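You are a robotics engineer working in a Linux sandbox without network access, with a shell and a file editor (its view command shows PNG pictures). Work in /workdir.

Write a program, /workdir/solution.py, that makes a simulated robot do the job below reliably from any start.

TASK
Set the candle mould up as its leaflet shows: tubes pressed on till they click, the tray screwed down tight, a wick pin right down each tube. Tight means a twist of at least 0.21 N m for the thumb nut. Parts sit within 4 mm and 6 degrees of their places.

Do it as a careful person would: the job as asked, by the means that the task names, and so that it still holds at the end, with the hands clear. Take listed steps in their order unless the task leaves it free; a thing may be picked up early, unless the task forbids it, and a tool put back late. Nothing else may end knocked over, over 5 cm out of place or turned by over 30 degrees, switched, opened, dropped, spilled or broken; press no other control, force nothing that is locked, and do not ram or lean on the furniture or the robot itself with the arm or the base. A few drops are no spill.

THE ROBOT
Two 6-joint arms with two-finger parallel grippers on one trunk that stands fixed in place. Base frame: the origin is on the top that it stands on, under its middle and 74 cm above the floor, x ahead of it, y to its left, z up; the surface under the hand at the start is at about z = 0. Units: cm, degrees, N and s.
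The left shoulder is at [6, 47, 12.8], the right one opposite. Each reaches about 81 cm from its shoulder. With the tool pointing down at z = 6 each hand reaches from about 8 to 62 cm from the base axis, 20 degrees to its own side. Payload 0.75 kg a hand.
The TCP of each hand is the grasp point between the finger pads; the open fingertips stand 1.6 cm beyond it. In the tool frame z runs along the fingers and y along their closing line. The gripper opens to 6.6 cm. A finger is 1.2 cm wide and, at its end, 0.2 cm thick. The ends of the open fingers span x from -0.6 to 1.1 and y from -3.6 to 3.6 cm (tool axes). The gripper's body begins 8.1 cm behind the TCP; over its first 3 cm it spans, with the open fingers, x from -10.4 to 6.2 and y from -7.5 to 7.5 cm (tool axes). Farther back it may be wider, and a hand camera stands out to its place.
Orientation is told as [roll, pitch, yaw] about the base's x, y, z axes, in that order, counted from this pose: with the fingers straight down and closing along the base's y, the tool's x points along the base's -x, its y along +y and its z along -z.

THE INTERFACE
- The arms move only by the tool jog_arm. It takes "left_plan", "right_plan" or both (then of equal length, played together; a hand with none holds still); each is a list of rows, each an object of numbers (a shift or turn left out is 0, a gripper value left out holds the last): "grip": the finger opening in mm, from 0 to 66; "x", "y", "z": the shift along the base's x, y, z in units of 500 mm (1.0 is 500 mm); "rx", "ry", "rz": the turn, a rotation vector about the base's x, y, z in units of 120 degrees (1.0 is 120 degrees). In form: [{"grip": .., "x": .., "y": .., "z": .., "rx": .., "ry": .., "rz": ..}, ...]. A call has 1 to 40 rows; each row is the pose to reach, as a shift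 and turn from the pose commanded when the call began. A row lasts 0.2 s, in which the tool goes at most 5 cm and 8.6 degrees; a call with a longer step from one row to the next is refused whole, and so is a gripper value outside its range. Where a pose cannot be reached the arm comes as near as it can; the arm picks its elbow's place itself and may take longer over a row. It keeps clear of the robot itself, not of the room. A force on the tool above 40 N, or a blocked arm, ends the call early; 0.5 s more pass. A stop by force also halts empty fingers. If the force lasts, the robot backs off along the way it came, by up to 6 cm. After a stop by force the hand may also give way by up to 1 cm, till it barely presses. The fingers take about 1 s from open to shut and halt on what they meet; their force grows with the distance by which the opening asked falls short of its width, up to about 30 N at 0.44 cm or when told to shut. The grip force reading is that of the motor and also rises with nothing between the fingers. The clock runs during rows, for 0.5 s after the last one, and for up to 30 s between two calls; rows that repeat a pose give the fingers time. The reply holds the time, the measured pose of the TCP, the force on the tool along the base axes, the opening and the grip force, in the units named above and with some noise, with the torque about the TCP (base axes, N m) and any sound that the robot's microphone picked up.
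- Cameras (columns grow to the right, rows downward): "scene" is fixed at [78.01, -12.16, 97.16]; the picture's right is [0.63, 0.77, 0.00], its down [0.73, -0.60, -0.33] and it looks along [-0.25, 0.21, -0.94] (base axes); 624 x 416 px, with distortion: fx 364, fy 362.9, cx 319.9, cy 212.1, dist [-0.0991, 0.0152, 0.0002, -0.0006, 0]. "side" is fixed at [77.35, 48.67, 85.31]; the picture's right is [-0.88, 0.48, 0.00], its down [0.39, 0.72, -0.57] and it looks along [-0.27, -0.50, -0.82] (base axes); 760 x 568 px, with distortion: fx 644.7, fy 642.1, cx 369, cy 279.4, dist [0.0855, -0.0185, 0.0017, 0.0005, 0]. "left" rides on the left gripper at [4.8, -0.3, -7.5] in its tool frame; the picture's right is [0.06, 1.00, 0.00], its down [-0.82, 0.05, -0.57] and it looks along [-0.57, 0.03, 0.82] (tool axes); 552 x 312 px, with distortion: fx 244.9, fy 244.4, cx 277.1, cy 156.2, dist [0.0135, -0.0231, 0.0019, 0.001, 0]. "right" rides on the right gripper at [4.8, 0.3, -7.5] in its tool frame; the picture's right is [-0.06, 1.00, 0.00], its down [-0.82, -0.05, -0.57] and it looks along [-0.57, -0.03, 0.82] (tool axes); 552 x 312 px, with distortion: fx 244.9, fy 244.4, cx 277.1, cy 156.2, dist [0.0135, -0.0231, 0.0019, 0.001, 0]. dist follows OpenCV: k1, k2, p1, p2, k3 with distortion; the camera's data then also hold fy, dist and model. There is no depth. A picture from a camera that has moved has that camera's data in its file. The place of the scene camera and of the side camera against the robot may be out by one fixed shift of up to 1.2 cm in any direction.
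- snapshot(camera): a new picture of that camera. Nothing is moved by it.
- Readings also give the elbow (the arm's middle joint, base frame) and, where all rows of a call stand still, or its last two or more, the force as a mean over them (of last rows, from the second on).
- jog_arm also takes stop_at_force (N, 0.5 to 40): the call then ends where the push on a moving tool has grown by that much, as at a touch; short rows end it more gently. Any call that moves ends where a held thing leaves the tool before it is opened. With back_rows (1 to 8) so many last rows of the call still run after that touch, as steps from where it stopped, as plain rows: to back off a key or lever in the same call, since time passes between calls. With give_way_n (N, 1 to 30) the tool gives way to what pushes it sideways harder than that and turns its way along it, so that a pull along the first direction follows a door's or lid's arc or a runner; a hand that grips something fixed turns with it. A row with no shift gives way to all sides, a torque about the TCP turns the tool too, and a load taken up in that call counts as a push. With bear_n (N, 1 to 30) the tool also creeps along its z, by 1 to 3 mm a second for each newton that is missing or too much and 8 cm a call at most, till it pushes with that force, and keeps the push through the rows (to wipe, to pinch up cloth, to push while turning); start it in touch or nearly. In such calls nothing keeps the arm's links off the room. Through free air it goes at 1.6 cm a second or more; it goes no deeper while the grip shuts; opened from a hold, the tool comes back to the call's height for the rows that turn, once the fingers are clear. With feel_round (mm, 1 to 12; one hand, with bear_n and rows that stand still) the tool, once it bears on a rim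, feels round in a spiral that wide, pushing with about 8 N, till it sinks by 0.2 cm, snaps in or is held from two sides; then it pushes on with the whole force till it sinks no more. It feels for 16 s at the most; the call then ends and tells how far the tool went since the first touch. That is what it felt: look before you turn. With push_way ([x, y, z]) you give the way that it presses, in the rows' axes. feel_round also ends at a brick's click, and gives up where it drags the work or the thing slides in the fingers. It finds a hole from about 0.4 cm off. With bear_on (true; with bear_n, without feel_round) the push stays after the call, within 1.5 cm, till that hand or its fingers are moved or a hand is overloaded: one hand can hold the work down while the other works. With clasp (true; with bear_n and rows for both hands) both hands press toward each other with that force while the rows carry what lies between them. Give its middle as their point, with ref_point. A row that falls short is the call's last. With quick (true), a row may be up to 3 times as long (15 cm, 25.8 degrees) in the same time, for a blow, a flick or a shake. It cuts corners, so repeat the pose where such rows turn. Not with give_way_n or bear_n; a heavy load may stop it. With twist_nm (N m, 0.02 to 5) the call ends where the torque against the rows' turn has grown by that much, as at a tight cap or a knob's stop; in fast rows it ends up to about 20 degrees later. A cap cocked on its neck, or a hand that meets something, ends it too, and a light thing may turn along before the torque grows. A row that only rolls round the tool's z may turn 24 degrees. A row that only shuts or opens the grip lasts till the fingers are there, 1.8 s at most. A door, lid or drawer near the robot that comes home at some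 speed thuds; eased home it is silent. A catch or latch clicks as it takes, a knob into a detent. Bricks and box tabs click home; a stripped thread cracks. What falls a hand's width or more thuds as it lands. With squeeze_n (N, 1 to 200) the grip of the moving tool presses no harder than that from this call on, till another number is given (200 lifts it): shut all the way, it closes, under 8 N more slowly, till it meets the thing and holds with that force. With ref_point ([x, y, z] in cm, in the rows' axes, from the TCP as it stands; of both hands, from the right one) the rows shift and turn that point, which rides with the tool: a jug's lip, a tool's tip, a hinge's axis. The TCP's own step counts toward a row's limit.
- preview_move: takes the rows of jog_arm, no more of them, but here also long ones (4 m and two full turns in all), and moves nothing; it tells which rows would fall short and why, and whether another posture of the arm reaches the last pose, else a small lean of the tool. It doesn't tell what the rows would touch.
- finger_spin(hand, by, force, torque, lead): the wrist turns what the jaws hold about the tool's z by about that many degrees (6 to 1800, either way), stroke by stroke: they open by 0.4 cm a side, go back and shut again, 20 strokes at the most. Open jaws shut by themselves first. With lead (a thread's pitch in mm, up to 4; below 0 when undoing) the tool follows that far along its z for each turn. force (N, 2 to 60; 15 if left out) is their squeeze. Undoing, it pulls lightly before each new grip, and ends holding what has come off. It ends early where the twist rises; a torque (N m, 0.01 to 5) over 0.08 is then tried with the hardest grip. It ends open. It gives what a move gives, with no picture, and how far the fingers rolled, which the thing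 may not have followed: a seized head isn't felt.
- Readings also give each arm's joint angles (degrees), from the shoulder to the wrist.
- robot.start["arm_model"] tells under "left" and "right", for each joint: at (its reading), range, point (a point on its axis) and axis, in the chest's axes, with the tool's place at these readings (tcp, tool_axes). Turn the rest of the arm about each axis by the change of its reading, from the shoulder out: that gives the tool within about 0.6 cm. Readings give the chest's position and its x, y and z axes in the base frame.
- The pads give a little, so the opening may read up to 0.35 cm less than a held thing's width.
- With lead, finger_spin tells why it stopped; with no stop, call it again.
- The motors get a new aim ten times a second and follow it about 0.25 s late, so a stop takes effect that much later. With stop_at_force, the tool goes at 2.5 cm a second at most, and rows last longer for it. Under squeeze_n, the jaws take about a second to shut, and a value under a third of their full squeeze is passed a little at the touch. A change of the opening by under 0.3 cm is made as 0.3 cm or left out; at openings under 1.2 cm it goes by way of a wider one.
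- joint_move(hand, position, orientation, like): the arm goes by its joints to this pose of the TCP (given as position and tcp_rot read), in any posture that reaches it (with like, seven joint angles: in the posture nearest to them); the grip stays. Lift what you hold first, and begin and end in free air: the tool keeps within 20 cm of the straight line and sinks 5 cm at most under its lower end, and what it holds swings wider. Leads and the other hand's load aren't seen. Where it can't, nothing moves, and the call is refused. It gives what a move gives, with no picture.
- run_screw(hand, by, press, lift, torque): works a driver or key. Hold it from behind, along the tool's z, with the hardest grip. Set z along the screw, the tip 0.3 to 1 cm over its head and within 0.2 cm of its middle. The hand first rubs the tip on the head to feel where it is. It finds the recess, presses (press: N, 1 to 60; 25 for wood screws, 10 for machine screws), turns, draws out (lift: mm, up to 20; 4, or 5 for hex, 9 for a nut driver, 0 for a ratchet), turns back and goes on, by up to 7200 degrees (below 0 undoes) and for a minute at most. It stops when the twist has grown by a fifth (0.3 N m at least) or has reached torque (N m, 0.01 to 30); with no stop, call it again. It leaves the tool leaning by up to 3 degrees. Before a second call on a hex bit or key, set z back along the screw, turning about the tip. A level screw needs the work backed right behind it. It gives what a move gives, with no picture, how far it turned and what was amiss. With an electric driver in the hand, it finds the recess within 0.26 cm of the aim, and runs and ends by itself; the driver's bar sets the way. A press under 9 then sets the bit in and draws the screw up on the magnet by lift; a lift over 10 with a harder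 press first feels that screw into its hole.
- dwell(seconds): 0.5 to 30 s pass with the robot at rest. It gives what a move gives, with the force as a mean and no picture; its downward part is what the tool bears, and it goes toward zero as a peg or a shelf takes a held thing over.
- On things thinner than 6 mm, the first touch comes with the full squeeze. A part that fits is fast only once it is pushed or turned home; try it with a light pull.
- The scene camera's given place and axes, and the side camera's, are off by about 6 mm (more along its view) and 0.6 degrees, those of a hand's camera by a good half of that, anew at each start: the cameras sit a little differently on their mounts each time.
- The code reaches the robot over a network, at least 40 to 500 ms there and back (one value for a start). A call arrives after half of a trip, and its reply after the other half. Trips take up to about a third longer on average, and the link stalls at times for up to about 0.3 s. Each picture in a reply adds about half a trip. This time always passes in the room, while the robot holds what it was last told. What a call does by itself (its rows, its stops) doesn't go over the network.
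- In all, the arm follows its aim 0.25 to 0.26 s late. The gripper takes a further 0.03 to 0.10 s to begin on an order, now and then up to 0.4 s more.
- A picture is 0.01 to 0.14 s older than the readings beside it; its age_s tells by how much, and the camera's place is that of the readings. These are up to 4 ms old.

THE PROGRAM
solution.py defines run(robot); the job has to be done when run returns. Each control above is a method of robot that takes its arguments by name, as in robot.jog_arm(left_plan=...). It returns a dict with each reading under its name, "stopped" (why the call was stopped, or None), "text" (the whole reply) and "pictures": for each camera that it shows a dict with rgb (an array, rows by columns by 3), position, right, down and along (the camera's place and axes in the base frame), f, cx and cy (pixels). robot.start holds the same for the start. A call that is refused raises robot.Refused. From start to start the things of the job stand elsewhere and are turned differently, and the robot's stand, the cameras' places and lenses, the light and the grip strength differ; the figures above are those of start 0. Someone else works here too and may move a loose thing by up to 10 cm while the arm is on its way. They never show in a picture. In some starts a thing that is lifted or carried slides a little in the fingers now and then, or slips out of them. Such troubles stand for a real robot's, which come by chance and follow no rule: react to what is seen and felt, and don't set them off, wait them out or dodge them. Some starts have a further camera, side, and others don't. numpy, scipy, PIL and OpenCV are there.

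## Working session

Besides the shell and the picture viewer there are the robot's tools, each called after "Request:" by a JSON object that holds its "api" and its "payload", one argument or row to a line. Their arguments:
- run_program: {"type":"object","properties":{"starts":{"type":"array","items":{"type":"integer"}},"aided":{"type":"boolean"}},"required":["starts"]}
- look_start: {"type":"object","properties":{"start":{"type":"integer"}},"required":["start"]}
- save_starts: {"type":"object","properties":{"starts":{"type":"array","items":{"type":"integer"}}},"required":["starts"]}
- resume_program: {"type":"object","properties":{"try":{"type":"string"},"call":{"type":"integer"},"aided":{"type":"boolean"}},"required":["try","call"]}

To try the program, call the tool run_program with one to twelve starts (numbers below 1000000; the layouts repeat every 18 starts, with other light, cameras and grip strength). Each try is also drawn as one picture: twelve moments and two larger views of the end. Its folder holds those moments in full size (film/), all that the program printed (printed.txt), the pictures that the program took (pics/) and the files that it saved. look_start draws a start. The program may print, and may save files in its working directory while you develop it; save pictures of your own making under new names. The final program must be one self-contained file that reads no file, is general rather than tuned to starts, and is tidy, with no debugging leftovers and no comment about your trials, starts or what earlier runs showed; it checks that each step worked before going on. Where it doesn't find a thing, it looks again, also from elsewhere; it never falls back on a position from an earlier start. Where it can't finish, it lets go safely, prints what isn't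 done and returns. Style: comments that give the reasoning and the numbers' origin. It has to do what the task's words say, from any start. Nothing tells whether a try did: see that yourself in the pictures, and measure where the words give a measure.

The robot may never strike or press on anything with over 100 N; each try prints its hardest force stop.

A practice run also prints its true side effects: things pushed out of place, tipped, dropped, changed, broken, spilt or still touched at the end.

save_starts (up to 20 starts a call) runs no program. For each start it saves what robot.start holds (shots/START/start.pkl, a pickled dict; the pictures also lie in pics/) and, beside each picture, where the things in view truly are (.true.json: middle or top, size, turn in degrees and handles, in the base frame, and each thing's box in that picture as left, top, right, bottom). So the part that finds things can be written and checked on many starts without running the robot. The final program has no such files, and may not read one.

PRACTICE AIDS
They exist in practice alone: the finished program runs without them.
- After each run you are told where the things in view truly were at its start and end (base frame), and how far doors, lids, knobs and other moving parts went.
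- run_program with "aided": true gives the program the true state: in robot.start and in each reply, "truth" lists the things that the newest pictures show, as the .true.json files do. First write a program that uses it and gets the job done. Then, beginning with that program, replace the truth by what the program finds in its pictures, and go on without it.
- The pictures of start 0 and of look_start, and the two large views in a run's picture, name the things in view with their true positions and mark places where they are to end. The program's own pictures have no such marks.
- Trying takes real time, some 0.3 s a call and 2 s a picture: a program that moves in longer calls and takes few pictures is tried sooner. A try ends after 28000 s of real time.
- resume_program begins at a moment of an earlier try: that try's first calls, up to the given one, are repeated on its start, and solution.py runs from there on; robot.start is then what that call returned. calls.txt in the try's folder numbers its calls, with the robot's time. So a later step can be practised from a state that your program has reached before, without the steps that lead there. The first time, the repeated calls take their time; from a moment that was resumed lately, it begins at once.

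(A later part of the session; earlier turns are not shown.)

```bash
cd /workdir; cat src/c_vision.py
```

```text
# ---------------------------------------------------------------------------------------------
# What is known, and how well. The arms, the cameras and the things form a tree of frames, and
# one Kalman filter holds the doubt about all of them. So a picture of a known thing corrects
# the arm that took it, and the place of a held part against its seat is known far better than
# either of them is in the base frame.
# ---------------------------------------------------------------------------------------------
def doubt(shift, angle):
    """Six standard deviations from cm and degrees, each one number or three."""
    return np.r_[np.broadcast_to(shift, 3), np.broadcast_to(angle, 3) * DEG]


class Belief:
    def __init__(self):
        self.cov, self.members = np.zeros((0, 0)), []

    def enrol(self, member, doubts):
        self.members.append(member)
        self.cov = block_diag(self.cov, np.diag(np.square(doubts)))
        return slice(len(self.cov) - len(doubts), len(self.cov))

    def correct(self, delta):
        for member in self.members:
            member.correct(delta[member.span])

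    def save(self):
        return self.cov.copy(), [member.state for member in self.members]

    def restore(self, saved):
        self.cov = saved[0].copy()
        for member, state in zip(self.members, saved[1]):
            member.state = state


class Frame:
    """A pose that rides with its parent; `state` is the pose in the parent's frame."""

    def __init__(self, belief, state, doubts, parent=None):
        self.belief, self.state, self.parent = belief, state, parent
        self.span = belief.enrol(self, doubts)

    @property
    def pose(self):
        return self.parent.pose @ self.state if self.parent else self.state

    @property
    def place(self):
        return self.pose[:3, 3]

    def correct(self, delta):
        self.state = self.state @ nudge(delta)

    def since(self, state):
        """The correction that leads from an earlier state to the present one."""
        by = inverse(state) @ self.state
        return np.r_[by[:3, 3], turn_vector(by[:3, :3])]

    def jacobian(self):
        """The shift and turn about the origin for a unit of each of the filter's unknowns."""
        j = self.parent.jacobian() if self.parent else np.zeros((6, len(self.belief.cov)))
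        j[:, self.span] += twists(self.pose)
        return j

    def loosen(self, doubts, axes=np.eye(3), pivot=None):
        """Add doubt, given along these axes and about this point, since the frame may have moved."""
        spread = twists(inverse(self.pose) @ pose(axes, self.place if pivot is None else pivot)) * doubts
        self.belief.cov[self.span, self.span] += spread @ spread.T

    def put(self, m, doubts, parent=None, axes=np.eye(3)):
        """Start afresh from this pose in the base frame."""
        self.parent, self.state = parent, inverse(parent.pose) @ m if parent else m
        self.belief.cov[self.span, :] = self.belief.cov[:, self.span] = 0
        self.loosen(doubts, axes)


class Thing(Frame):
    def __init__(self, belief, name, shape, kind=None):
        super().__init__(belief, np.eye(4), np.zeros(6))
        self.name, self.shape, self.kind, self.found = name, shape, kind, False
        self.middle, self.radius = shape.bounds()

    def put(self, m, doubts, parent=None, axes=np.eye(3)):
        super().put(m, doubts, parent, axes)
        self.found = True


# ---------------------------------------------------------------------------------------------
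# Pictures, and the fitting of shapes' edges to them.
# ---------------------------------------------------------------------------------------------
def given_pose(picture):
    """A camera's pose as its picture tells it: x is the picture's right, y its down."""
    axes = np.transpose([picture["right"], picture["down"], picture["along"]])
    return pose(Rotation.from_matrix(axes).as_matrix(), picture["position"])


# Colours as log(red/green), log(blue/green) and log(green), each less that of the table's wood in
# the same picture, which takes out the light and the cast. They run from shade to glare.
PAINTS = {
    "wood": [(0.0, 0.0, -0.4), (0.0, 0.01, 0.1)],
    "slate": [(-0.3, 0.39, -0.8), (-0.3, 0.42, -0.3)],
    "green": [(-0.35, 0.2, -0.85), (-0.37, 0.25, -0.4)],
    "paper": [(-0.16, 0.28, -0.3), (-0.17, 0.32, 0.25)],
    "steel": [(-0.06, 0.12, -0.7), (-0.13, 0.23, -0.3), (-0.19, 0.33, 0.15), (-0.25, 0.42, 0.5)],
    "copper": [(0.36, -0.22, -0.9), (0.29, -0.14, -0.3), (0.22, -0.12, 0.05), (0.06, 0.0, 0.25)],
    "brass": [(0.13, -0.48, -0.9), (0.06, -0.32, -0.2), (-0.04, -0.24, 0.2), (-0.2, -0.05, 0.42)],
    "black": [(-0.16, 0.3, -1.9), (-0.16, 0.3, -0.85)]}


class View:
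    WAYS = 8  # edge directions that are told apart

    def __init__(self, picture, camera):
        self.camera, self.pose, self.rgb = camera, camera.pose, np.asarray(picture["rgb"])
        self.smooth = cv2.GaussianBlur(self.rgb.astype(np.float32), (0, 0), 0.7)
        self.size = np.array(self.rgb.shape[1::-1])
        self.focal = np.array([picture["f"], picture.get("fy", picture["f"])], float)
        self.centre = np.array([picture["cx"], picture["cy"]], float)
        self.lens = np.array(picture.get("dist", np.zeros(5)), float)
        self.covered = np.zeros(self.rgb.shape[:2], np.uint8)  # by the camera's own fingers
        self.blind, self.explained = self.covered.copy(), self.covered.copy()
        self.hiders, self.balls = [], np.zeros((0, 4))  # things as they stood; the arms
        self._gaps, self._nearness, self._paints = {}, {}, {}

    @property
    def eye(self):
        return self.pose[:3, 3]

    def project(self, points):
        """Pixels of points in the base frame; far outside the picture, the lens model is cut off."""
        c = (np.asarray(points, float) - self.eye) @ self.pose[:3, :3]
        x, y = np.moveaxis((c[..., :2] / c[..., 2:].clip(0.01)).clip(-1.5, 1.5), -1, 0)
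        k1, k2, p1, p2, k3 = self.lens
        r = x * x + y * y
        bend = 1 + r.clip(0, 2) * (k1 + r.clip(0, 2) * (k2 + r.clip(0, 2) * k3))
        return self.centre + self.focal * np.stack(
            [x * bend + 2 * p1 * x * y + p2 * (r + 2 * x * x),
             y * bend + 2 * p2 * x * y + p1 * (r + 2 * y * y)], -1)

    def shows(self, points, but=None, hiders=True):
        """Which points are in the picture and not behind a finger, an arm or a thing."""
        uv = self.project(points)
        ok = ((uv > 4) & (uv < self.size - 5)).all(1) & ((points - self.eye) @ self.pose[:3, 2] > 2)
        ok[ok] = self.covered[uv[ok, 1].astype(int), uv[ok, 0].astype(int)] == 0
        if len(self.balls) and ok.any():
            rays, out = points[ok] - self.eye, self.balls[:, :3] - self.eye
            far = np.linalg.norm(rays, axis=1, keepdims=True)
            along = rays / far @ out.T
            inside = self.balls[:, 3] ** 2 - (out * out).sum(1) + along ** 2
            ok[ok] = ~((inside > 0) & (along > 0) & (along - np.sqrt(inside.clip(0)) < far)).any(1)
        for thing, back in self.hiders if hiders else ():
            if thing is not but and ok.any():
                ok[ok] = ~thing.shape.hides(apply(back, points[ok]), apply(back, self.eye), 0.03)
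        return ok

    def way(self, normals):
        angle = np.arctan2(normals[..., 1], normals[..., 0])
        return np.round(angle * self.WAYS / math.pi).astype(int) % self.WAYS

    def likeness(self, paint):
        """For each pixel, how like that paint it is: 1 on its line of colours."""
        if None not in self._paints:
            log = np.log(self.smooth + 8)
            colours = np.dstack([log[..., 0] - log[..., 1], log[..., 2] - log[..., 1], log[..., 1]])
            some = colours[::4, ::4].reshape(-1, 3)
            usual = (0.27, -0.5, 5.1)  # bare wood under middling light
            wood = some[(np.abs(some - usual) < (0.16, 0.17, 0.5)).all(1)]
            self._paints[None] = (colours - np.float32(np.median(wood, 0) if len(wood) > 200 else usual))
        if paint not in self._paints:
            scale, best = np.float32((0.06, 0.07, 0.18)), np.inf
            line = np.float32(PAINTS[paint]) / scale
            for a, b in zip(line, line[1:]):
                off = self._paints[None] / scale - a
                off -= (off @ (b - a) / ((b - a) @ (b - a))).clip(0, 1)[..., None] * (b - a)
                best = np.minimum(best, np.einsum("ijk,ijk->ij", off, off))
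            self._paints[paint] = np.exp(-best / 2)
        return self._paints[paint]

    def painted(self, paint, uv):
        """The odds, 0 to 1, that these pixels have that paint and not that of what lies under."""
        if (paint,) not in self._paints:
            odds = self.likeness(paint) / (0.03 + sum(map(self.likeness, {paint, "wood", "slate"})))
            odds[[0, -1]] = odds[:, [0, -1]] = 0
            self._paints[paint,] = odds
        u, v = np.moveaxis((uv + 0.5).astype(np.int32).clip(0, self.size - 1), -1, 0)
        return self._paints[paint,][v, u] * (self.blind[v, u] == 0)

    def relief(self, paint):
        """The picture in which edges are sought, as logarithms, so that shade doesn't weaken
        them. Steel has bright streaks that mimic an outline, so there hue counts far more."""
        shiny = paint == "steel"
        if shiny not in self._paints:
            log = np.log(self.smooth + 25)
            grey = log.mean(2, keepdims=True)
            self._paints[shiny] = 0.25 * grey + 2.5 * (log - grey) if shiny else log
        return self._paints[shiny]

    def gaps(self, paint):
        """For each edge direction, the distance from each pixel to an edge that runs so."""
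        shiny = paint == "steel"
        if shiny not in self._gaps:
            dx, dy = (cv2.Sobel(self.relief(paint), cv2.CV_32F, *d, scale=1 / 8) for d in ((1, 0), (0, 1)))
            xx, yy, xy = (dx * dx).sum(2), (dy * dy).sum(2), (dx * dy).sum(2)
            angle = np.arctan2(2 * xy, xx - yy) / 2
            strength = 1000 * np.sqrt(np.hypot(xx - yy, 2 * xy))  # per mille a pixel
            grain = float(np.clip(2.2 * np.median(strength), 20, 40))
            strength *= 1 - 0.7 * cv2.erode((2 * self.likeness("wood")).clip(0, 1), np.ones((5, 5)))
            edges = cv2.Canny((strength * np.cos(angle)).astype(np.int16),
                              (strength * np.sin(angle)).astype(np.int16),
                              grain, 2 * grain, L2gradient=True) > 0
            edges &= self.explained == 0
            gaps, half = [], self.WAYS / 2
            for k in range(self.WAYS):
                off = np.abs((angle * self.WAYS / math.pi - k + half) % self.WAYS - half)
                gaps.append(cv2.distanceTransform((~(edges & (off < 0.9))).astype(np.uint8), cv2.DIST_L2, 3))
            self._gaps[shiny] = np.minimum(gaps, 50)
        return self._gaps[shiny]

    def leftovers(self):
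        """This view without the arms, and without the edges of things that are already found."""
        rest = copy.copy(self)
        rest.blind, rest.explained, rest._gaps, rest._nearness = self.covered.copy(), 0 * self.covered, {}, {}
        depths = (self.balls[:, :3] - self.eye) @ self.pose[:3, 2]
        for uv, ball, depth in zip(self.project(self.balls[:, :3]), self.balls, depths):
            if depth > 5:
                cv2.circle(rest.blind, uv.astype(int).tolist(), int(self.focal[0] * ball[3] / depth), 1, -1)
        for thing, _ in self.hiders:
            trace = Trace(self, thing)
            half = trace.normals[:, ::-1] * (1, -1) * trace.lengths[:, None] / 2
            strokes = np.round(np.stack([trace.uv - half, trace.uv + half], 1)).astype(np.int32)
            cv2.polylines(rest.explained, list(strokes), False, 1, 2)
            if thing.name == "leaflet":  # it shows pictures of the very parts
                sheet = apply(thing.pose, grid(*np.linspace(*thing.shape.boxes[0], 16).T))
                sheet = sheet[(sheet - self.eye) @ self.pose[:3, 2] > 1]
                if len(sheet):
                    cv2.fillPoly(rest.blind, [cv2.convexHull(self.project(sheet).astype(np.int32))], 1)
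        rest.explained |= rest.blind
        return rest

    def nearness(self, paint, blur, ways, uv):
        """About 1 on an edge of that direction and 0 on average, so clutter doesn't attract."""
        key = paint == "steel", blur
        if key not in self._nearness:
            near = np.exp(-0.5 * (self.gaps(paint) / blur) ** 2)
            wide = (int(6 * blur) + 9,) * 2
            near = np.array([n - 0.7 * cv2.blur(n, wide) for n in near])
            near[:, [0, -1]] = near[:, :, [0, -1]] = 0  # for what lies outside the picture
            self._nearness[key] = near.ravel()
        u = (uv[..., 0] + 0.5).astype(np.int32).clip(0, self.size[0] - 1)
        v = (uv[..., 1] + 0.5).astype(np.int32).clip(0, self.size[1] - 1)
        return self._nearness[key][(ways * self.size[1] + v) * self.size[0] + u]

    def crossings(self, paint, uv, normals):
        """Offsets and contrasts of the four clearest edges within 5 pixels along each normal.
        These are taken from the plain picture, as logarithms would draw them to the dark side."""
        steps = np.arange(-6, 6.1, 0.5)
        profile = 0
        for aside in (-1, 0, 1):
            at = (uv + aside * normals[:, ::-1] * (1, -1))[:, None] + steps[:, None] * normals[:, None]
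            profile = profile + cv2.remap(self.smooth, at.astype(np.float32), None, cv2.INTER_CUBIC,
                                          borderMode=cv2.BORDER_REPLICATE) / 3
        light = cv2.blur(profile, (9, 1))[:, 1:-1].clip(0) + 25
        change = profile[:, 2:] - profile[:, :-2]
        if paint == "steel":
            change = 2 * change - 1.4 * light * (change / light).mean(2, keepdims=True)
        slope, light = np.linalg.norm(change, axis=2), light.mean(2)[:, 1:-1]
        a, b, c = slope[:, :-2], slope[:, 1:-1], slope[:, 2:]
        peak = (b > a) & (b >= c)
        offsets = steps[2:-2] + peak * 0.25 * (a - c) / (a - 2 * b + c).clip(None, -1e-6)
        contrast = peak * b / light
        best = np.argsort(-contrast, 1)[:, :4]
        return np.take_along_axis(offsets, best, 1), np.take_along_axis(contrast, best, 1)


class Trace:
    """The edges of a thing that a view should show, and how they move with the thing."""

    def __init__(self, view, thing, anywhere=None):
        m = thing.pose if anywhere is None else anywhere
        eye = apply(inverse(m), view.eye)
        points, steps = thing.shape.edges(eye)
        ok = ~thing.shape.hides(points, eye, -0.02)
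        if anywhere is None:
            ok[ok] = view.shows(apply(m, points[ok]), but=thing)
        self.points = apply(m, points[ok])
        self.uv = view.project(self.points)
        along = 20 * (view.project(apply(m, points[ok] + steps[ok] / 20)) - self.uv)
        self.lengths = np.linalg.norm(along, axis=1).clip(1e-6)
        self.normals = along[:, ::-1] * (1, -1) / self.lengths[:, None]
        self.weights = np.minimum(self.lengths / 3, 1)  # points under 3 pixels apart tell the same
        self.thing, self.view, self.weight, self.pose = thing, view, self.weights.sum(), m

    def spots(self):
        """Points on the thing that should have its colour, and points round it that shouldn't."""
        shape, back = self.thing.shape, inverse(self.pose)
        eye = apply(back, self.view.eye)
        points, steps = (p[::len(self.points) // 40 + 1] for p in shape.edges(eye))
        aside = np.cross(steps, points - eye)
        off = 0.2 + 1.5 * norm(eye) / self.view.focal[0]  # beyond the blur of the outline
        aside *= off / np.linalg.norm(aside, axis=1, keepdims=True).clip(1e-9)
        halo = np.vstack([points + aside, points - aside])
        halo = halo[~shape.hides(2 * halo - eye, eye, off / 2)]
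        return apply(self.pose, shape.spots[~shape.hides(shape.spots, eye, -0.05)]), apply(self.pose, halo)

    def colour(self):
        """How well the thing's colour fills its outline and ends there, 0 to 1."""
        inside, outside = (self.view.painted(self.thing.shape.paint, self.view.project(
            spots[self.view.shows(spots, but=self.thing)])) for spots in self.spots())
        return max(0.0, (inside.sum() + 0.3) / (len(inside) + 1) - outside.sum() / (len(outside) + 1))

    def motion(self):
        """N x 2 x 6: pixels for a shift and turn about the origin."""
        by_shift = np.stack([(self.view.project(self.points + e) - self.uv) * 100
                             for e in np.eye(3) / 100], -1)
        return np.concatenate([by_shift, np.cross(self.points[:, None], by_shift)], -1)

    def support(self):
        """The share of the edges that the picture has within a pixel; chance gives about 0.15."""
        if self.weight < 3:
            return 0.0
        at = self.view.way(self.normals), *np.round(self.uv.T[::-1]).astype(int)
        there = self.view.gaps(self.thing.shape.paint)[at]
        return float(self.weights @ (there < 1.2) / self.weight)


def gather(view, things):
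    view.pose = view.camera.pose
    view.hiders = [(thing, inverse(thing.pose)) for thing, _ in view.hiders]
    traces = [t for t in (Trace(view, thing) for thing in things) if t.weight >= 6]
    camera = view.camera.jacobian()
    return traces, np.vstack([t.thing.jacobian() - camera for t in traces] or [camera[:0]])


def search(belief, view, things, within):
    """Draw guesses from the doubt and anneal them onto the edges, so that the fit that follows
    starts within a pixel or two. Tells by how many pixels the edges were moved."""
    traces, jacobian = gather(view, things)
    if not traces:
        return 0.0
    values, vectors = np.linalg.eigh(jacobian @ belief.cov @ jacobian.T)
    values = values.clip(1e-12)
    root = vectors * np.sqrt(values)
    moves = np.concatenate([t.motion() @ root[6 * k:6 * k + 6] for k, t in enumerate(traces)])
    uv, normals, weights = (np.concatenate([getattr(t, name) for t in traces])
                            for name in ("uv", "normals", "weights"))
    total, thin = weights.sum(), slice(None, None, len(uv) // 300 + 1)
    moves, uv, normals, weights = moves[thin], uv[thin], normals[thin], weights[thin] / weights[thin].sum()
    across = np.einsum("ni,nik->nk", normals * np.sqrt(weights)[:, None], moves)
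    _, pixels, modes = np.linalg.svd(across, full_matrices=False)
    pixels, modes = pixels[pixels > 0.3][:8], modes[pixels > 0.3][:8]
    if not len(pixels) or pixels[0] < 0.8:
        return 0.0
    most = within * view.focal[0] / norm(traces[0].points.mean(0) - view.eye)
    pixels, modes = np.minimum(pixels, most), modes * np.minimum(1, most / pixels)[:, None]
    moves = (moves @ modes.T).reshape(-1, len(modes)).T.astype(np.float32)
    ways, gain = view.way(normals), min(60.0, 0.7 * total)
    random = np.random.default_rng(len(uv))
    guesses = random.standard_normal((1600 if pixels[0] > 3 else 400, len(modes))) * 1.3
    guesses[0] = 0
    for blur in [b for b in (5, 2.5, 2.5) if b < pixels[0]] + [1.2, 1.2]:
        at = uv.astype(np.float32) + (guesses.astype(np.float32) @ moves).reshape(len(guesses), -1, 2)
        score = gain * view.nearness(traces[0].thing.shape.paint, blur, ways, at) @ weights - (guesses ** 2).sum(1) / 2
        best = guesses[np.argsort(-score)[:25]]
        scatter = random.standard_normal((500, len(modes))) * np.minimum(0.5, 0.5 * blur / pixels)
        guesses = np.vstack([best, np.tile(best, (20, 1)) + scatter])
    belief.correct(belief.cov @ jacobian.T @ (vectors / np.sqrt(values)) @ modes.T @ best[0])
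    return norm(best[0] * pixels)


def refine(belief, view, things, before):
    """One step of the iterated filter from `before`, the state that the doubt is about. Each
    edge point picks among the picture's edges by contrast and nearness, ever more strictly."""
    traces, jacobian = gather(view, things)
    if not traces:
        return belief.cov
    so_far = np.zeros(len(belief.cov))
    for member, state in zip(belief.members, before):
        so_far[member.span] = member.since(state)
    rows = [np.einsum("ni,nik->nk", t.normals, t.motion()) for t in traces]
    found = [view.crossings(t.thing.shape.paint, t.uv, t.normals) for t in traces]
    reach = belief.cov @ jacobian.T
    spread, now = jacobian @ reach, jacobian @ so_far
    # A shape's sizes and the edges' own bias make all points of a thing err together.
    common = block_diag(*[(lambda s: s @ s.T)(twists(pose(place=t.points.mean(0))) * doubt(
        0.008 + 0.0005 * norm(t.points.mean(0) - view.eye), 0.06)) for t in traces])
    step = np.zeros(len(jacobian))
    for strict in (2.0, 1.5, 1.2, 1.0, 0.8, 0.8):
        blocks, pulls = [], []
        for k, (trace, row, (offsets, contrast)) in enumerate(zip(traces, rows, found)):
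            miss = offsets - (row @ step[6 * k:6 * k + 6])[:, None]
            liking = contrast.clip(0, 0.2) * np.exp(-0.5 * (miss / strict) ** 2)
            pick = np.arange(len(miss)), liking.argmax(1)
            weight = (trace.weights * liking[pick] ** 2 / (liking[pick] + 0.04) / (liking.sum(1) + 1e-9)
                      / (1 + (miss[pick] / strict) ** 2) / 0.6 ** 2)
            blocks.append(row.T @ (row * weight[:, None]))
            pulls.append(row.T @ (weight * offsets[pick]))
        information = block_diag(*blocks)
        damping = np.linalg.inv(np.eye(len(step)) + information @ (spread + common))
        pull = damping @ (np.concatenate(pulls) + information @ now)
        step = (spread + common) @ pull - now
    belief.correct(reach @ pull - so_far)
    cov = belief.cov - reach @ damping @ information @ reach.T
    return (cov + cov.T) / 2


def fit(belief, view, things, least=0.3, within=4.0):
    """Correct the belief by these things' edges. Tells each thing's support, None for one that
    is out of sight. A thing with less than `least` isn't where it was thought to be, and
    is left out. It is looked for about `within` cm at most."""
    before, verdict = belief.save(), dict.fromkeys(things)
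    while things:
        if search(belief, view, things, within) > 12:  # so far, the edges' motion isn't linear
            search(belief, view, things, within)
        refine(belief, view, things, before[1])
        cov = refine(belief, view, things, before[1])
        seen = {t.thing: t.support() for t in gather(view, things)[0]}
        verdict.update(seen)
        if seen and min(seen.values()) >= least:
            belief.cov = cov
            break
        belief.restore(before)
        things = [thing for thing in seen if thing is not min(seen, key=seen.get)]
    gather(view, [])
    return verdict
```

```bash
cd /workdir; cat src/d_arm.py
```

```text
# ---------------------------------------------------------------------------------------------
# An arm has three sets of joint angles: where it is told to go (aim), what it reads (q), and
# where it truly is. Friction and sag part the first two, the filter's unknowns the last two.
# ---------------------------------------------------------------------------------------------
STICTION = np.array([0.15, 0.4, 0.42, 0.2, 0.3, 0.3])  # degrees that a joint stops short
BINDING = np.array([0.0, 0.08, 0.0, 0.0, 0.0, 0.0])  # and so much more for each N m of load
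SOFTNESS = np.array([0.0, 0.15, 0.05, 0.65, 0.3, 0.0])  # degrees that it sags for a N m
SCATTER = np.array([0.06, 0.13, 0.1, 0.09, 0.09, 0.09])  # degrees by which a short move errs
SLACK = np.array([0.1, 0.12, 0.15, 0.2, 0.22, 0.2])  # degrees of error that vary with posture


def read_pose(reply, side):
    roll, pitch, yaw = reply[side + "_tcp_rot"]
    return pose(rot_z(yaw) @ rot_y(pitch) @ rot_x(roll) @ DOWN, reply[side + "_position"])


class Arm:
    def __init__(self, belief, side, start):
        self.belief, self.side, self.load = belief, side, None
        self.told, self._kin = (Kinematics(start["arm_model"][side], start["chest position"]) for _ in "ab")
        # The unknowns: where the shoulder is (cm), each joint's zero, and its slack (degrees).
        self.state = np.zeros(15)
        self.span = belief.enrol(self, np.r_[0.7, 0.7, 0.3, 0.6, 0.6, 0.6, 2, 2.2, 2.2, SLACK])
        self.q = self.told.joints(read_pose(start, side))
        self.aim, self.way, self.lost = self.q.copy(), np.zeros(6), True
        self._pose, self.sighted = None, False
        self.fingers = Thing(belief, "fingers", fingers_shape())
        self.fingers.put(self.pose, doubt(0.02, 0.1), self)
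        self.read(start)

    def read(self, reply):
        self.opening, self.squeeze = reply[self.side + "_opening"], reply[self.side + "_gripper_force"]
        self.force = np.array(reply[self.side + "_contact_force"])
        self.torque = np.array(reply[self.side + "_ft_torque"])
        self.moved_to(read_pose(reply, self.side))

    def moved_to(self, m):
        """Take a new reading; the farther the joints went, the more of their slack is new."""
        q = self.told.joints(m)
        q = self.q if q is None else q
        keep = np.exp(-np.abs(q - self.q) / 25 - np.abs(q - self.q).max() / 100)
        slack, cov = slice(self.span.stop - 6, self.span.stop), self.belief.cov
        cov[slack] *= keep[:, None]
        cov[:, slack] *= keep
        cov[slack, slack] += np.diag((1 - keep ** 2) * SLACK ** 2)
        self.q, self.state = q, np.r_[self.state[:9], self.state[9:] * keep]

    @property
    def kin(self):
        self._kin.shoulder = self.told.shoulder + self.state[:3]
        return self._kin

    @property
    def error(self):
        return self.state[3:9] + self.state[9:]

    @property
    def true(self):
        return self.q + self.error

    @property
    def pose(self):
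        if self._pose is None or self._pose[0] is not self.q or self._pose[1] is not self.state:
            self._pose = self.q, self.state, self.kin.forward(self.true)
        return self._pose[2]

    def correct(self, delta):
        self.state = self.state + delta

    def since(self, state):
        return self.state - state

    def jacobian(self):
        j, joints = np.zeros((6, len(self.belief.cov))), self.kin.joint_twists(self.true) * DEG
        j[:, self.span] = np.hstack([np.eye(6, 3), joints, joints])
        return j

    def weight(self, q):
        """Gravity's torque on each joint in N m, with the links as three point masses (kg)."""
        tool, elbow, wrist, _ = self.told.links(q)
        masses = ((0.9, (self.told.shoulder + 2 * elbow) / 3, 2), (0.8, (elbow + 2 * wrist) / 3, 3),
                  (0.9, apply(tool, (0, 0, -12)), 6))
        columns, total = self.told.joint_twists(q), np.zeros(6)
        for mass, at, n in masses:
            total[:n] -= 0.098 * mass * (columns[2] + np.cross(columns[3:].T, at)[:, 2])[:n]
        return total

    def stiction(self, q):
        return STICTION + BINDING * np.abs(self.weight(q))

    def lead(self, q, way):
        """The aim that brings the joints to rest at q when they come that way."""
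        return q + way * self.stiction(q) - SOFTNESS * self.weight(q)

    def reach(self, m, leeway=3):
        """The true joints for a pose of the tool, or None if it is out of reach."""
        q = self.kin.joints(m)
        return q if q is not None and self.kin.leeway(q) >= leeway else None

    def strain(self, q):
        """What a posture costs. With the elbow nearly straight, the robot reads forces that
        aren't there and stops."""
        return max(0, (55 - q[2]) / 12) ** 2 + max(0, (20 - self.kin.leeway(q)) / 8) ** 2

    def parts(self, opening=None, load=True):
        """The hand and what it holds, as balls in the tool's frame."""
        balls = hand_balls(self.opening if opening is None else opening)
        return np.vstack([balls, carried(self.load, self.load.state)]) if load and self.load else balls

    def balls(self, true, parts):
        tool, elbow, wrist, _ = self.kin.links(true)
        t = np.linspace(0, 1, 7)[:-1, None]
        links = np.vstack([self.kin.shoulder + t[2:] * (elbow - self.kin.shoulder), elbow + t * (wrist - elbow)])
        return np.c_[np.vstack([links, apply(tool, parts[:, :3])]), np.r_[np.full(LINKS, 4.2), parts[:, 3]]]


LINKS = 10  # balls along the upper arm and forearm


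def carried(thing, grip):
    balls = thing.shape.balls()
    return np.c_[apply(grip, balls[:, :3]), balls[:, 3]]


def between(balls, others):
    return (cdist(balls[:, :3], others[:, :3]) - others[:, 3]).min(1) - balls[:, 3]


class Trouble(Exception):
    """A step didn't work as planned; the caller looks again and tries anew."""


class Rig:
    """The robot with its cameras, and the things on the table."""

    def __init__(self, robot):
        start = robot.start
        self.robot, self.belief, self.things = robot, Belief(), []
        self.random = np.random.default_rng(0)
        self.arms = {side: Arm(self.belief, side, start) for side in ("left", "right")}
        self.cameras, self.mounts, self.samples = {}, {}, {}
        for name, picture in start["pictures"].items():  # the doubts are those that are told
            if name in self.arms:
                self.mounts[name] = inverse(read_pose(start, name)) @ given_pose(picture)
                self.cameras[name] = Frame(self.belief, self.mounts[name], doubt((0.25, 0.25, 0.4), 0.4),
                                           self.arms[name])
            else:
                self.cameras[name] = Frame(self.belief, given_pose(picture), doubt((0.8, 0.8, 1.2), 0.6))

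    def add(self, name, shape, kind=None):
        self.things.append(Thing(self.belief, name, shape, kind))
        return self.things[-1]

    def other(self, arm):
        return self.arms["left" if arm.side == "right" else "right"]

    def call(self, name, **arguments):
        reply = getattr(self.robot, name)(**arguments)
        for arm in self.arms.values():
            arm.read(reply)
        return reply

    # -- looking --------------------------------------------------------------------------------

    def view(self, name, picture=None):
        picture = picture or self.robot.snapshot(camera=name)["pictures"][name]
        own = self.arms.get(name)
        if own:
            own.moved_to(given_pose(picture) @ inverse(self.mounts[name]))
        view = View(picture, self.cameras[name])
        if own and not own.sighted and own.opening > OPEN - 0.05:
            # The open fingers show how the camera sits on its hand, to 0.3 mm.
            own.sighted = (fit(self.belief, view, [own.fingers], least=0.7)[own.fingers] or 0) >= 0.7
            self.samples[name] = view
        view.hiders = [(thing, inverse(thing.pose)) for thing in self.things if thing.found]
        for arm in self.arms.values():
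            if arm is own:
                for corners in finger_outlines(arm.opening):
                    hull = cv2.convexHull(view.project(apply(arm.pose, corners)).astype(np.int32))
                    cv2.fillPoly(view.covered, [hull], 1)
                view.covered = cv2.dilate(view.covered, np.ones((9, 9), np.uint8))
            else:
                balls = arm.balls(arm.true, arm.parts(load=False))
                view.balls = np.vstack([view.balls, balls * (1, 1, 1, 1.3)])
        return view

    def vantages(self, arm, points, distances, slopes, avoid=None, dislike=lambda sight: 0):
        """Postures from which the arm's camera sees these points, the best one first. `avoid`
        holds balls where the other arm is yet to go, `dislike` prices a line of sight."""
        mount, other, target = self.cameras[arm.side].state, self.other(arm), points.mean(0)
        options = []  # the picture is free between the fingers and, 17 degrees up, beyond their tips
        for far, slope, azimuth, roll, up in itertools.product(
                distances, slopes, range(0, 360, 20), range(0, 360, 45), (0, 17)):
            axes = leaning(azimuth, 90 - slope, roll)
            q = arm.reach(pose(axes @ rot_x(-up), target - far * axes[:, 2]) @ inverse(mount), 8)
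            if q is not None:
                options.append((arm.strain(q) + far / 8 + dislike(axes[:, 2]) + norm(q - arm.true) / 300, q))
        probe, rated = copy.copy(self.samples[arm.side]), []
        probe.hiders = [(thing, inverse(thing.pose)) for thing in self.things if thing.found]
        probe.balls = other.balls(other.true, other.parts(load=False)) * (1, 1, 1, 1.3)
        for cost, q in sorted(options, key=lambda option: option[0]):
            if len(rated) >= 4 and cost > rated[3][0]:
                break
            balls = arm.balls(q, arm.parts(OPEN))
            if self.gaps(arm, balls).min() > 3 and (avoid is None or between(balls, avoid).min() > 4.5):
                probe.pose = arm.kin.forward(q) @ mount
                rated.append((cost + 10 * (1 - probe.shows(points).mean()), q))
                rated.sort(key=lambda option: option[0])
        return [q for _, q in rated[:4]]

    # -- keeping clear --------------------------------------------------------------------------

    def gaps(self, arm, balls, but=(), alone=False, soft=()):
        """From each ball to the table, the things and, unless `alone`, the other arm. The
        `soft` things roll or slide aside, and may be nudged by 0.7 cm."""
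        flat = balls.reshape(-1, 4)
        gap = flat[:, 2] - flat[:, 3]
        for thing in self.things:
            if thing.found and thing not in but and thing is not arm.load:
                m = thing.pose
                near = np.linalg.norm(flat[:, :3] - apply(m, thing.middle), axis=1) - flat[:, 3] < thing.radius + 4
                if near.any():
                    off = thing.shape.distance(apply(inverse(m), flat[near, :3])) - flat[near, 3]
                    gap[near] = np.minimum(gap[near], np.maximum(off, 0.07 + off / 10) if thing in soft else off)
        if not alone:
            other = self.other(arm)
            gap = np.minimum(gap, between(flat, other.balls(other.true, other.parts(load=False))) - 1.5)
        return gap.reshape(balls.shape[:-1])

    def clearance(self, arm, path, parts=None, **options):
        parts = arm.parts() if parts is None else parts
        return self.gaps(arm, np.array([arm.balls(q, parts) for q in path]), **options).min(1)

    def route(self, arm, goal, but=()):
        """Corners of a clear path in joint space. It keeps 3 cm off everything, which covers
        the joints' lag, except near its ends; it tries the direct way, then higher ones."""
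        start = arm.true
        ends = self.clearance(arm, [start, goal], but=but)
        places = [arm.balls(q, arm.parts())[:, :3] for q in (start, goal)]

        def clear(a, b):
            path = np.linspace(a, b, int(np.abs((b - a) * (1, 1, 0.8, 0.4, 0.4, 0.3)).max() / 1.5) + 2)
            balls = np.array([arm.balls(q, arm.parts()) for q in path])
            off = [np.linalg.norm(balls[..., :3] - p, axis=2).max(1) for p in places]
            need = np.minimum(3, np.minimum(ends[0] + off[0] / 6, ends[1] + off[1] / 6) - 0.6)
            return (self.gaps(arm, balls, but).min(1) >= need).all()

        def raised(q, by, wild):
            m = arm.kin.forward(q)
            back = unit((arm.kin.shoulder - m[:3, 3]) * (1, 1, 0))
            for pull in (0, 0.4, 0.8):
                above = arm.reach(shifted(m, by * (UP + pull * back)), 0)
                if above is not None:
                    break
            else:
                above = q - (0, by, 0, 0, 0, 0)
            above = above + wild * self.random.standard_normal(6) * (1, 1, 1, 2, 2, 2)
            return above if arm.kin.leeway(above) >= 0 else q

        options = [(a, b, 0) for a in (0, 5, 12, 22) for b in (0, 5, 12, 22)]
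        options.sort(key=sum)
        options += [(*self.random.uniform(3, 35, 2), wild) for wild in np.linspace(2, 25, 80)]
        for up, down, wild in options:
            corners = [start, raised(start, up, wild), raised(goal, down, wild), goal]
            if all(clear(corners[k], corners[k + 1]) for k in (1, 0, 2)):
                return corners
        raise Trouble("no clear way for the %s arm" % arm.side)

    # -- moving ---------------------------------------------------------------------------------

    def play(self, arm, aims, grip=None, **options):
        """Send aims as rows, cut finely enough for the limits on a row and on a call."""
        rows, last = [], arm.aim
        for aim in aims:
            for n in itertools.count(int(np.abs(aim - last).max() / 7) + 1):
                steps = np.linspace(last, aim, n + 1)
                poses = [arm.told.forward(q) for q in steps]
                if (np.max([apart(a, b) for a, b in zip(poses, poses[1:])], 0) < (4, 8)).all():
                    break
            rows, last = rows + list(steps[1:]), aim
        while True:
            base, plan = arm.told.forward(arm.aim), []
            for aim in rows[:40]:
                m = arm.told.forward(aim)
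                row = np.r_[(m[:3, 3] - base[:3, 3]) / 50, turn_vector(m[:3, :3] @ base[:3, :3].T) / DEG / 120]
                if plan and max(norm(row[:3]), norm(row[3:])) > 1:
                    break
                plan.append(dict(zip(("x", "y", "z", "rx", "ry", "rz"), row.tolist())))
                if grip is not None:
                    plan[-1]["grip"] = float(np.clip(10 * grip, 0, 66))
            reply = self.call("jog_arm", **{arm.side + "_plan": plan}, **options)
            arm.aim, rows = rows[len(plan) - 1], rows[len(plan):]
            if reply["stopped"] or "bear_n" in options or "give_way_n" in options:
                arm.aim, arm.way, arm.lost = arm.q.copy(), np.zeros(6), True
            if reply["stopped"] or not rows:
                return reply

    def regain(self, arm):
        """After a stop the robot's own aim is unknown; joint_move names it outright."""
        if arm.lost:
            aim = arm.lead(arm.q, 0)
            m = arm.told.forward(aim)
            try:
                self.call("joint_move", hand=arm.side, position=m[:3, 3].tolist(),
                          orientation=Rotation.from_matrix(m[:3, :3] @ DOWN).as_euler("xyz", True).tolist(),
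                          like=np.insert(aim, 2, 0).tolist())
                arm.aim, arm.way, arm.lost = aim, np.zeros(6), False
            except self.robot.Refused:
                pass

    def follow(self, arm, path, **options):
        """Go along true joint angles, with the aim leading each joint by its friction."""
        aims, last = [], arm.q
        for true in path:
            q = true - arm.error
            way = np.where(np.abs(q - last) > 0.02, np.sign(q - last), arm.way)
            if np.abs(q - last).max() > 8:
                aims.append(arm.lead(last + (q - last) / 50, way))
            aims.append(arm.lead(q, way))
            arm.way, last = way, q
        return self.play(arm, aims, **options)

    def travel(self, arm, goal, but=(), grip=None):
        """Go to true joint angles through free air. Friction alone can stop a call, so a stop
        ends it only if it comes twice at the same place."""
        stops = []
        while True:
            corners = self.route(arm, goal, but)
            if arm.lost and self.clearance(arm, corners[:1], but=but)[0] > 1.5:
                self.regain(arm)
            path = [b for a, b in zip(corners, corners[1:]) if np.abs(b - a).max() > 0.01]
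            if not path or not self.follow(arm, path, grip=grip)["stopped"]:
                return
            stops.append(arm.pose)
            if len(stops) > 3 or any(apart(m, arm.pose)[0] < 3 for m in stops[:-1]):
                raise Trouble("the %s arm was stopped on its way" % arm.side)

    def glide(self, arm, goal, step=1.5, **options):
        """Go straight to a true pose, by `step` cm a row."""
        far, angle = apart(arm.pose, goal)
        n = int(max(far, angle / 4) / step) + 1
        path = [arm.reach(blend(arm.pose, goal, (k + 1) / n), 0) for k in range(n)]
        if any(q is None for q in path):
            raise Trouble("out of the %s arm's reach" % arm.side)
        return self.follow(arm, path, **options)

    def settle(self, arm, goal, within, at=None, weights=(1, 1, 1, 3, 3, 3), tries=5):
        """Close in on a true pose by the readings. The miss is taken at the point `at`, with
        weights on its shifts and turns (cm a radian). Every joint that moves adds its own
        scatter, so only those are moved that gain more than that. Tells the miss that is left."""
        weigh = np.diag(weights) @ twists(pose(place=-(goal[:3, 3] if at is None else at)))
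        for left in range(tries, -1, -1):
            target = arm.reach(goal, 0)
            if target is None:
                raise Trouble("out of the %s arm's reach" % arm.side)
            columns = weigh @ arm.kin.joint_twists(arm.true) * DEG
            miss = columns @ (target - arm.true)
            if norm(miss) < within or not left:
                return norm(miss)
            best, noise = (np.inf,), np.linalg.norm(columns, axis=0) * SCATTER
            for chosen in list(itertools.product((0, 1), repeat=6))[1:]:
                some = columns * chosen
                step = np.linalg.solve(some.T @ some + np.eye(6) * 0.02 ** 2, some.T @ miss)
                turning = np.sign(step) * (np.sign(step) - arm.way)  # 2 where a joint turns back
                cost = norm(some @ step - miss) ** 2 + norm(noise * chosen * (1 + turning / 4)) ** 2
                best = min(best, (cost, list(step)))
            way = np.where(best[1], np.sign(best[1]), arm.way)
            aim = arm.aim + best[1] + 0.8 * (way - arm.way) * arm.stiction(arm.q)
            arm.way = way
            if self.play(arm, [aim])["stopped"]:
                raise Trouble("the %s hand met something" % arm.side)

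    def grip(self, arm, opening):
        return self.play(arm, [arm.aim], grip=opening)
```

```bash
cd /workdir; cat src/e_find.py src/f_bench.py
```

```text
# ---------------------------------------------------------------------------------------------
# Finding things: every way of lying is tried at every place, in all pictures at once; the best
# guesses are then fitted, and one is believed only if the pictures have most of its edges.
# ---------------------------------------------------------------------------------------------
TABLE = (14, 78, -64, 64)  # x and y from, to: what the two arms can reach in front of them


def ground(rig, thing, places):
    """The height of what a thing would rest on at these places; NaN under the leaflet."""
    height = np.zeros(len(places))
    for under in rig.things:
        if under.found and under is not thing and under.shape.boxes and under.parent is None:
            x, y, z = apply(inverse(under.pose), places).T
            corner = under.shape.boxes[0][1]
            if under.name == "leaflet":  # its flap reaches 20 cm back
                height[(np.abs(x) < corner[0] + 1) & (0 < y) & (np.hypot(y, z) < 21)] = np.nan
            elif not thing.shape.boxes:
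                height[(np.abs(x) < corner[0]) & (np.abs(y) < corner[1])] += corner[2]
    return height


def sweep(rig, views, thing, poses, region, step):
    """Scores and poses of the best places. Over a tile a thing's outline keeps its looks."""
    side, paint, guesses = 12 if len(views) > 1 else 20, thing.shape.paint, []
    tile = grid(np.arange(0, side, step), np.arange(0, side, step), [0])
    for x, y in itertools.product(*(np.arange(a, b - 1, side) + side / 2 for a, b in (region[:2], region[2:]))):
        offsets = tile - tile.mean(0)
        offsets[:, 2] = ground(rig, thing, offsets + (x, y, 0))
        offsets = offsets[np.isfinite(offsets[:, 2])]
        scores = np.zeros((len(poses), len(offsets)))
        for view in views:
            middle = apply(poses[0], thing.middle) + (x, y, 0)
            depth, at = (middle - view.eye) @ view.pose[:3, 2], view.project(middle + offsets)
            if depth < 8 or not ((at > -20) & (at < view.size + 20)).all(1).any():
                continue
            moves = (at - view.project(middle)).astype(np.float32)[:, None]
            blur = min((1.2, 2.5, 5), key=lambda b: abs(b - 0.7 * step * view.focal[0] / depth))
            for score, m in zip(scores, poses):
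                trace = Trace(view, thing, shifted(m, (x, y, 0)))
                if trace.weight > 3:
                    pick = np.searchsorted(np.cumsum(trace.weights), (np.arange(48) + 0.5) / 48 * trace.weight)
                    score += view.nearness(paint, blur, view.way(trace.normals[pick]),
                                           trace.uv[pick].astype(np.float32) + moves).mean(1)
                    for sign, spots in zip((0.8, -0.8), trace.spots()):
                        at = view.project(spots[::len(spots) // 24 + 1]).astype(np.float32) + moves
                        score += sign * view.painted(paint, at).sum(1) / max(1, at.shape[1])
        for k in np.argsort(-scores, axis=None)[:100]:
            which, where = divmod(k, len(offsets))
            guesses.append((scores[which, where], shifted(poses[which], offsets[where] + (x, y, 0))))
    kept = []
    for score, m in sorted(guesses, key=lambda g: -g[0])[:600]:  # of near guesses, two unlike ones
        close = [other for _, other in kept if norm(other[:3, 3] - m[:3, 3]) < 0.7 * thing.radius + 0.8]
        if len(close) < 2 and all(apart(m, other) > (1.2, 0) or apart(m, other)[1] > 20 for other in close):
            kept.append((score, m))
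    return [m for score, m in kept if score > 0.3 * kept[0][0]]


def backing(views, thing):
    """How well the views bear a thing out where it is thought to be, 0 to 1."""
    traces = [t for view in views for t in gather(view, [thing])[0]]
    weights = np.sqrt([t.weight for t in traces])
    return weights @ [t.support() * (0.4 + 0.6 * t.colour()) for t in traces] / (weights.sum() + 1)


def overlap(a, b):
    """How deep thing a lies in thing b. A tube may stand round a peg."""
    points = np.vstack([a.shape.spots, a.middle])
    return -b.shape.distance(apply(inverse(b.pose) @ a.pose, points)).min()


def ways_of_lying(thing):
    """Groups of poses over the origin, the doubt about such a guess, and the search's step."""
    def round_about(yaws, tilt=0, x=0.0, z=0.0):
        return [pose(rot_z(yaw)) @ pose(rot_y(tilt), (x, 0, z)) for yaw in yaws]

    if thing.name == "leaflet":  # it leans back, toward the robot
        return ([[m @ pose(rot_x(-LEAFLET_LEAN)) for m in round_about(range(54, 127, 3))]],
                doubt((5, 5, 0.01), (1.5, 0.01, 3)), 0.8)
    if thing.name == "tube":  # on its side or on end
        return ([round_about(range(0, 180, 6), 90, z=TUBE_RADIUS[thing.kind]), round_about([0], z=TUBE_LENGTH / 2)],
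                doubt((5, 5, 0.2), (3, 3, 5)), 0.5)
    if thing.name == "nut":  # flat; leaning on a board's edge, or on its rim
        return ([round_about([0], z=NUT_HEIGHT / 2),
                 [m for tilt, z in ((22, 1.1), (45, 1.5), (90, 1.5)) for m in round_about(range(0, 360, 30), tilt, z=z)]],
                doubt((5, 5, 0.3), 8), 0.4)
    if thing.name == "pin":  # on its tip and its head
        return [round_about(range(0, 360, 4), 87, -PIN_LENGTH / 2, 0.15)], doubt((5, 5, 0.2), (3, 3, 4)), 0.4
    yaws = range(0, 360 if thing.name == "pin board" else 180, 6 if "board" in thing.name else 4)
    if thing.name == "foot" and thing.pose[:3, 3].any():  # its seats keep their ends
        yaws = np.arange(-88, 90, 4) + heading(thing.pose[:, 0])
    return [round_about(yaws)], doubt((5, 5, 0.005), (0.01, 0.01, 3)), 0.6


def find(rig, views, wanted, region, least):
    """Look for these things, which are of one name, and put down those that show."""
    for view in views:
        view.hiders = [(thing, None) for thing in rig.things if thing.found and not thing.parent in wanted]
        gather(view, [])
    views = sorted(views, key=lambda view: view.eye[2] / view.focal[0])
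    rest, saved, tried = [view.leftovers() for view in views], rig.belief.save(), []

    def try_at(thing, m):
        thing.put(m, ways_of_lying(thing)[1])
        for view in views:
            fit(rig.belief, view, [thing], least=0.35, within=0.4)

    for thing in {thing.kind: thing for thing in wanted}.values():
        groups, _, step = ways_of_lying(thing)
        for poses in groups:
            for m in sweep(rig, rest, thing, poses, region, step)[:3 + (len(wanted) if len(poses) > 1 else 0)]:
                try_at(thing, m)
                tried.append((backing(views, thing), thing.kind, thing.pose))
                rig.belief.restore(saved)
                thing.found = False
    # A slim tube's outline fits the bright part of a stout one, but not the other way round.
    for support, kind, m in sorted(tried, key=lambda t: -t[0] * (1.2 if t[1] == "stout" else 1)):
        for thing in [t for t in wanted if t.kind == kind and not t.found and support > least][:1]:
            thing.put(m, ways_of_lying(thing)[1])
            thing.found = not any(max(overlap(thing, other), overlap(other, thing)) > 0.5 for other in rig.things
                                  if other.found and thing not in (other, other.parent))
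            if thing.found:
                try_at(thing, m)
    return tried


# ---------------------------------------------------------------------------------------------
# Keeping track of the things of the job.
# ---------------------------------------------------------------------------------------------
PARKED = np.array([-10.0, -25, 90, 0, 80, 0])  # joints: folded back, out of all cameras' way


def square(middle, half):
    return middle[0] - half, middle[0] + half, middle[1] - half, middle[1] + half


class Bench(Rig):
    def __init__(self, robot):
        super().__init__(robot)
        self.leaflet, self.foot, self.tray = (self.add(*part) for part in (
            ("leaflet", leaflet_shape()), ("foot", foot_shape()), ("tray", tray_shape())))
        self.tube_board = self.add("tube board", tube_board_shape())
        self.pin_board = self.add("pin board", pin_board_shape())
        # One more than there are of each kind, so that a mistaken one doesn't crowd out a true one.
        self.tubes = [self.add("tube", tube_shape(kind), kind) for kind in ("slim", "stout") * 3]
        self.nuts = [self.add("nut", nut_shape()) for _ in range(3)]
        self.pins = [self.add("pin", pin_shape()) for _ in range(4)]
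        self.fixed = [name for name in self.cameras if name not in self.arms]

    def landmarks(self):
        """Large things that rest on the table; the arms are corrected by them."""
        return [thing for thing in (self.foot, self.tray, self.tube_board, self.pin_board)
                if thing.found and thing.parent not in self.arms.values()]

    def look(self, name, *things, least=0.3):
        """Take a picture; fit the landmarks to it, and then these things one by one."""
        view = self.view(name)
        view.verdict = fit(self.belief, view, [t for t in self.landmarks() if t not in things])
        for thing in things:
            view.verdict.update(fit(self.belief, view, [thing], least))
        return view

    def review(self, name):
        """Look, and seek anew the landmarks that aren't where they were."""
        view = self.look(name)
        for thing, support in view.verdict.items():
            if support is not None and support < 0.3 and not thing.parent and Trace(view, thing).weight > 30:
                self.seek_nearby(thing, [view])
        return view

    def seek_nearby(self, thing, views):
        """Someone may have moved it by 10 cm. If it doesn't show, it is left where it was."""
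        saved, thing.found = self.belief.save(), False
        views = views + [self.look(name) for name in self.fixed if views[0].camera is not self.cameras[name]]
        find(self, views, [thing], square(thing.place, 12), 0.4)
        if thing.found:
            return True
        self.belief.restore(saved)
        thing.found = True
        return False

    def park(self, *arms):
        for arm in arms or self.arms.values():
            if np.abs(arm.true - PARKED).max() > 5:
                self.travel(arm, PARKED, grip=None if arm.load else OPEN)

    def go(self, arm, goal, **options):
        """Travel, with the other arm parked first if it is in the way."""
        other = self.other(arm)
        try:
            if between(arm.balls(goal, arm.parts()), other.balls(other.true, other.parts())).min() > 6:
                return self.travel(arm, goal, **options)
        except Trouble:
            pass
        self.park(other)
        self.travel(arm, goal, **options)

    def overlook(self, point, distances=(32, 38), slopes=(90, 75, 60, 45), arm=None):
        """Bring a hand camera over a point, and tell what it sees; None if neither gets there."""
        points = point + grid((-10, 0, 10), (-10, 0, 10), [0])
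        for arm in [arm] if arm else sorted(self.arms.values(), key=lambda a: norm(a.kin.shoulder - point)):
            if not arm.load:
                for q in self.vantages(arm, points, distances, slopes, dislike=lambda sight: 3 + 3 * sight[2])[:2]:
                    try:
                        self.go(arm, q, grip=OPEN)
                        return self.review(arm.side)
                    except Trouble:
                        pass

    def hunt(self, pool, near, enough):
        """Look over the table, outward from `near`, for things of one name till `enough` holds.
        What was known of the loose ones in sight is dropped: they roll, or someone moves them."""
        wide = [self.review(name) for name in self.fixed]
        spots = [p for p in near * (1, 1, 0) + grid(np.arange(-4, 5) * 18, np.arange(-7, 8) * 18, [2])
                 if TABLE[0] < p[0] < TABLE[1] and TABLE[2] < p[1] < TABLE[3]]
        for thing in pool:
            thing.found = thing.found and (thing.parent is not None or np.abs(thing.place - near)[:2].max() > 15)
        for spot in sorted(spots, key=lambda p: norm(p - near)):
            view = self.overlook(spot)
            if view:
                find(self, [view] + wide, [thing for thing in pool if not thing.found], square(spot, 18), 0.33)
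                if enough():
                    return
        raise Trouble("no %s is to be seen" % pool[0].name)

    def survey(self):
        """Find the large things from above before anything moves, then let each hand's camera
        see the foot from two sides, which shows how its joints read wrong."""
        start = [self.view(name, picture) for name, picture in self.robot.start["pictures"].items()]
        wide = [view for view in start if view.camera is self.cameras["scene"]]
        large = [self.leaflet, self.foot, self.tube_board, self.pin_board, self.tray]
        for second in (False, True):
            for thing in large:
                if not thing.found:
                    find(self, wide, [thing], TABLE, 0.35)
            for arm in self.arms.values():
                self.regain(arm)
            self.park()
            wide = [self.look(name) for name in self.fixed]
        for thing in large[1:]:
            if not thing.found:
                self.hunt([thing], self.foot.place if self.foot.found else np.array([45.0, 0, 0]), lambda: thing.found)
        for pin, hole in zip(self.pins, PIN_HOLES):
            pin.put(self.pin_board.pose @ pose(None, (*hole, BOARD_TOP)), doubt(0.05, 1), self.pin_board)
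        for arm in self.arms.values():
            for distances, slopes in (((36,), (90, 75, 60)), ((24,), (50, 35))):
                self.overlook(self.foot.place + 2 * UP, distances, slopes, arm)
            self.park(arm)
```

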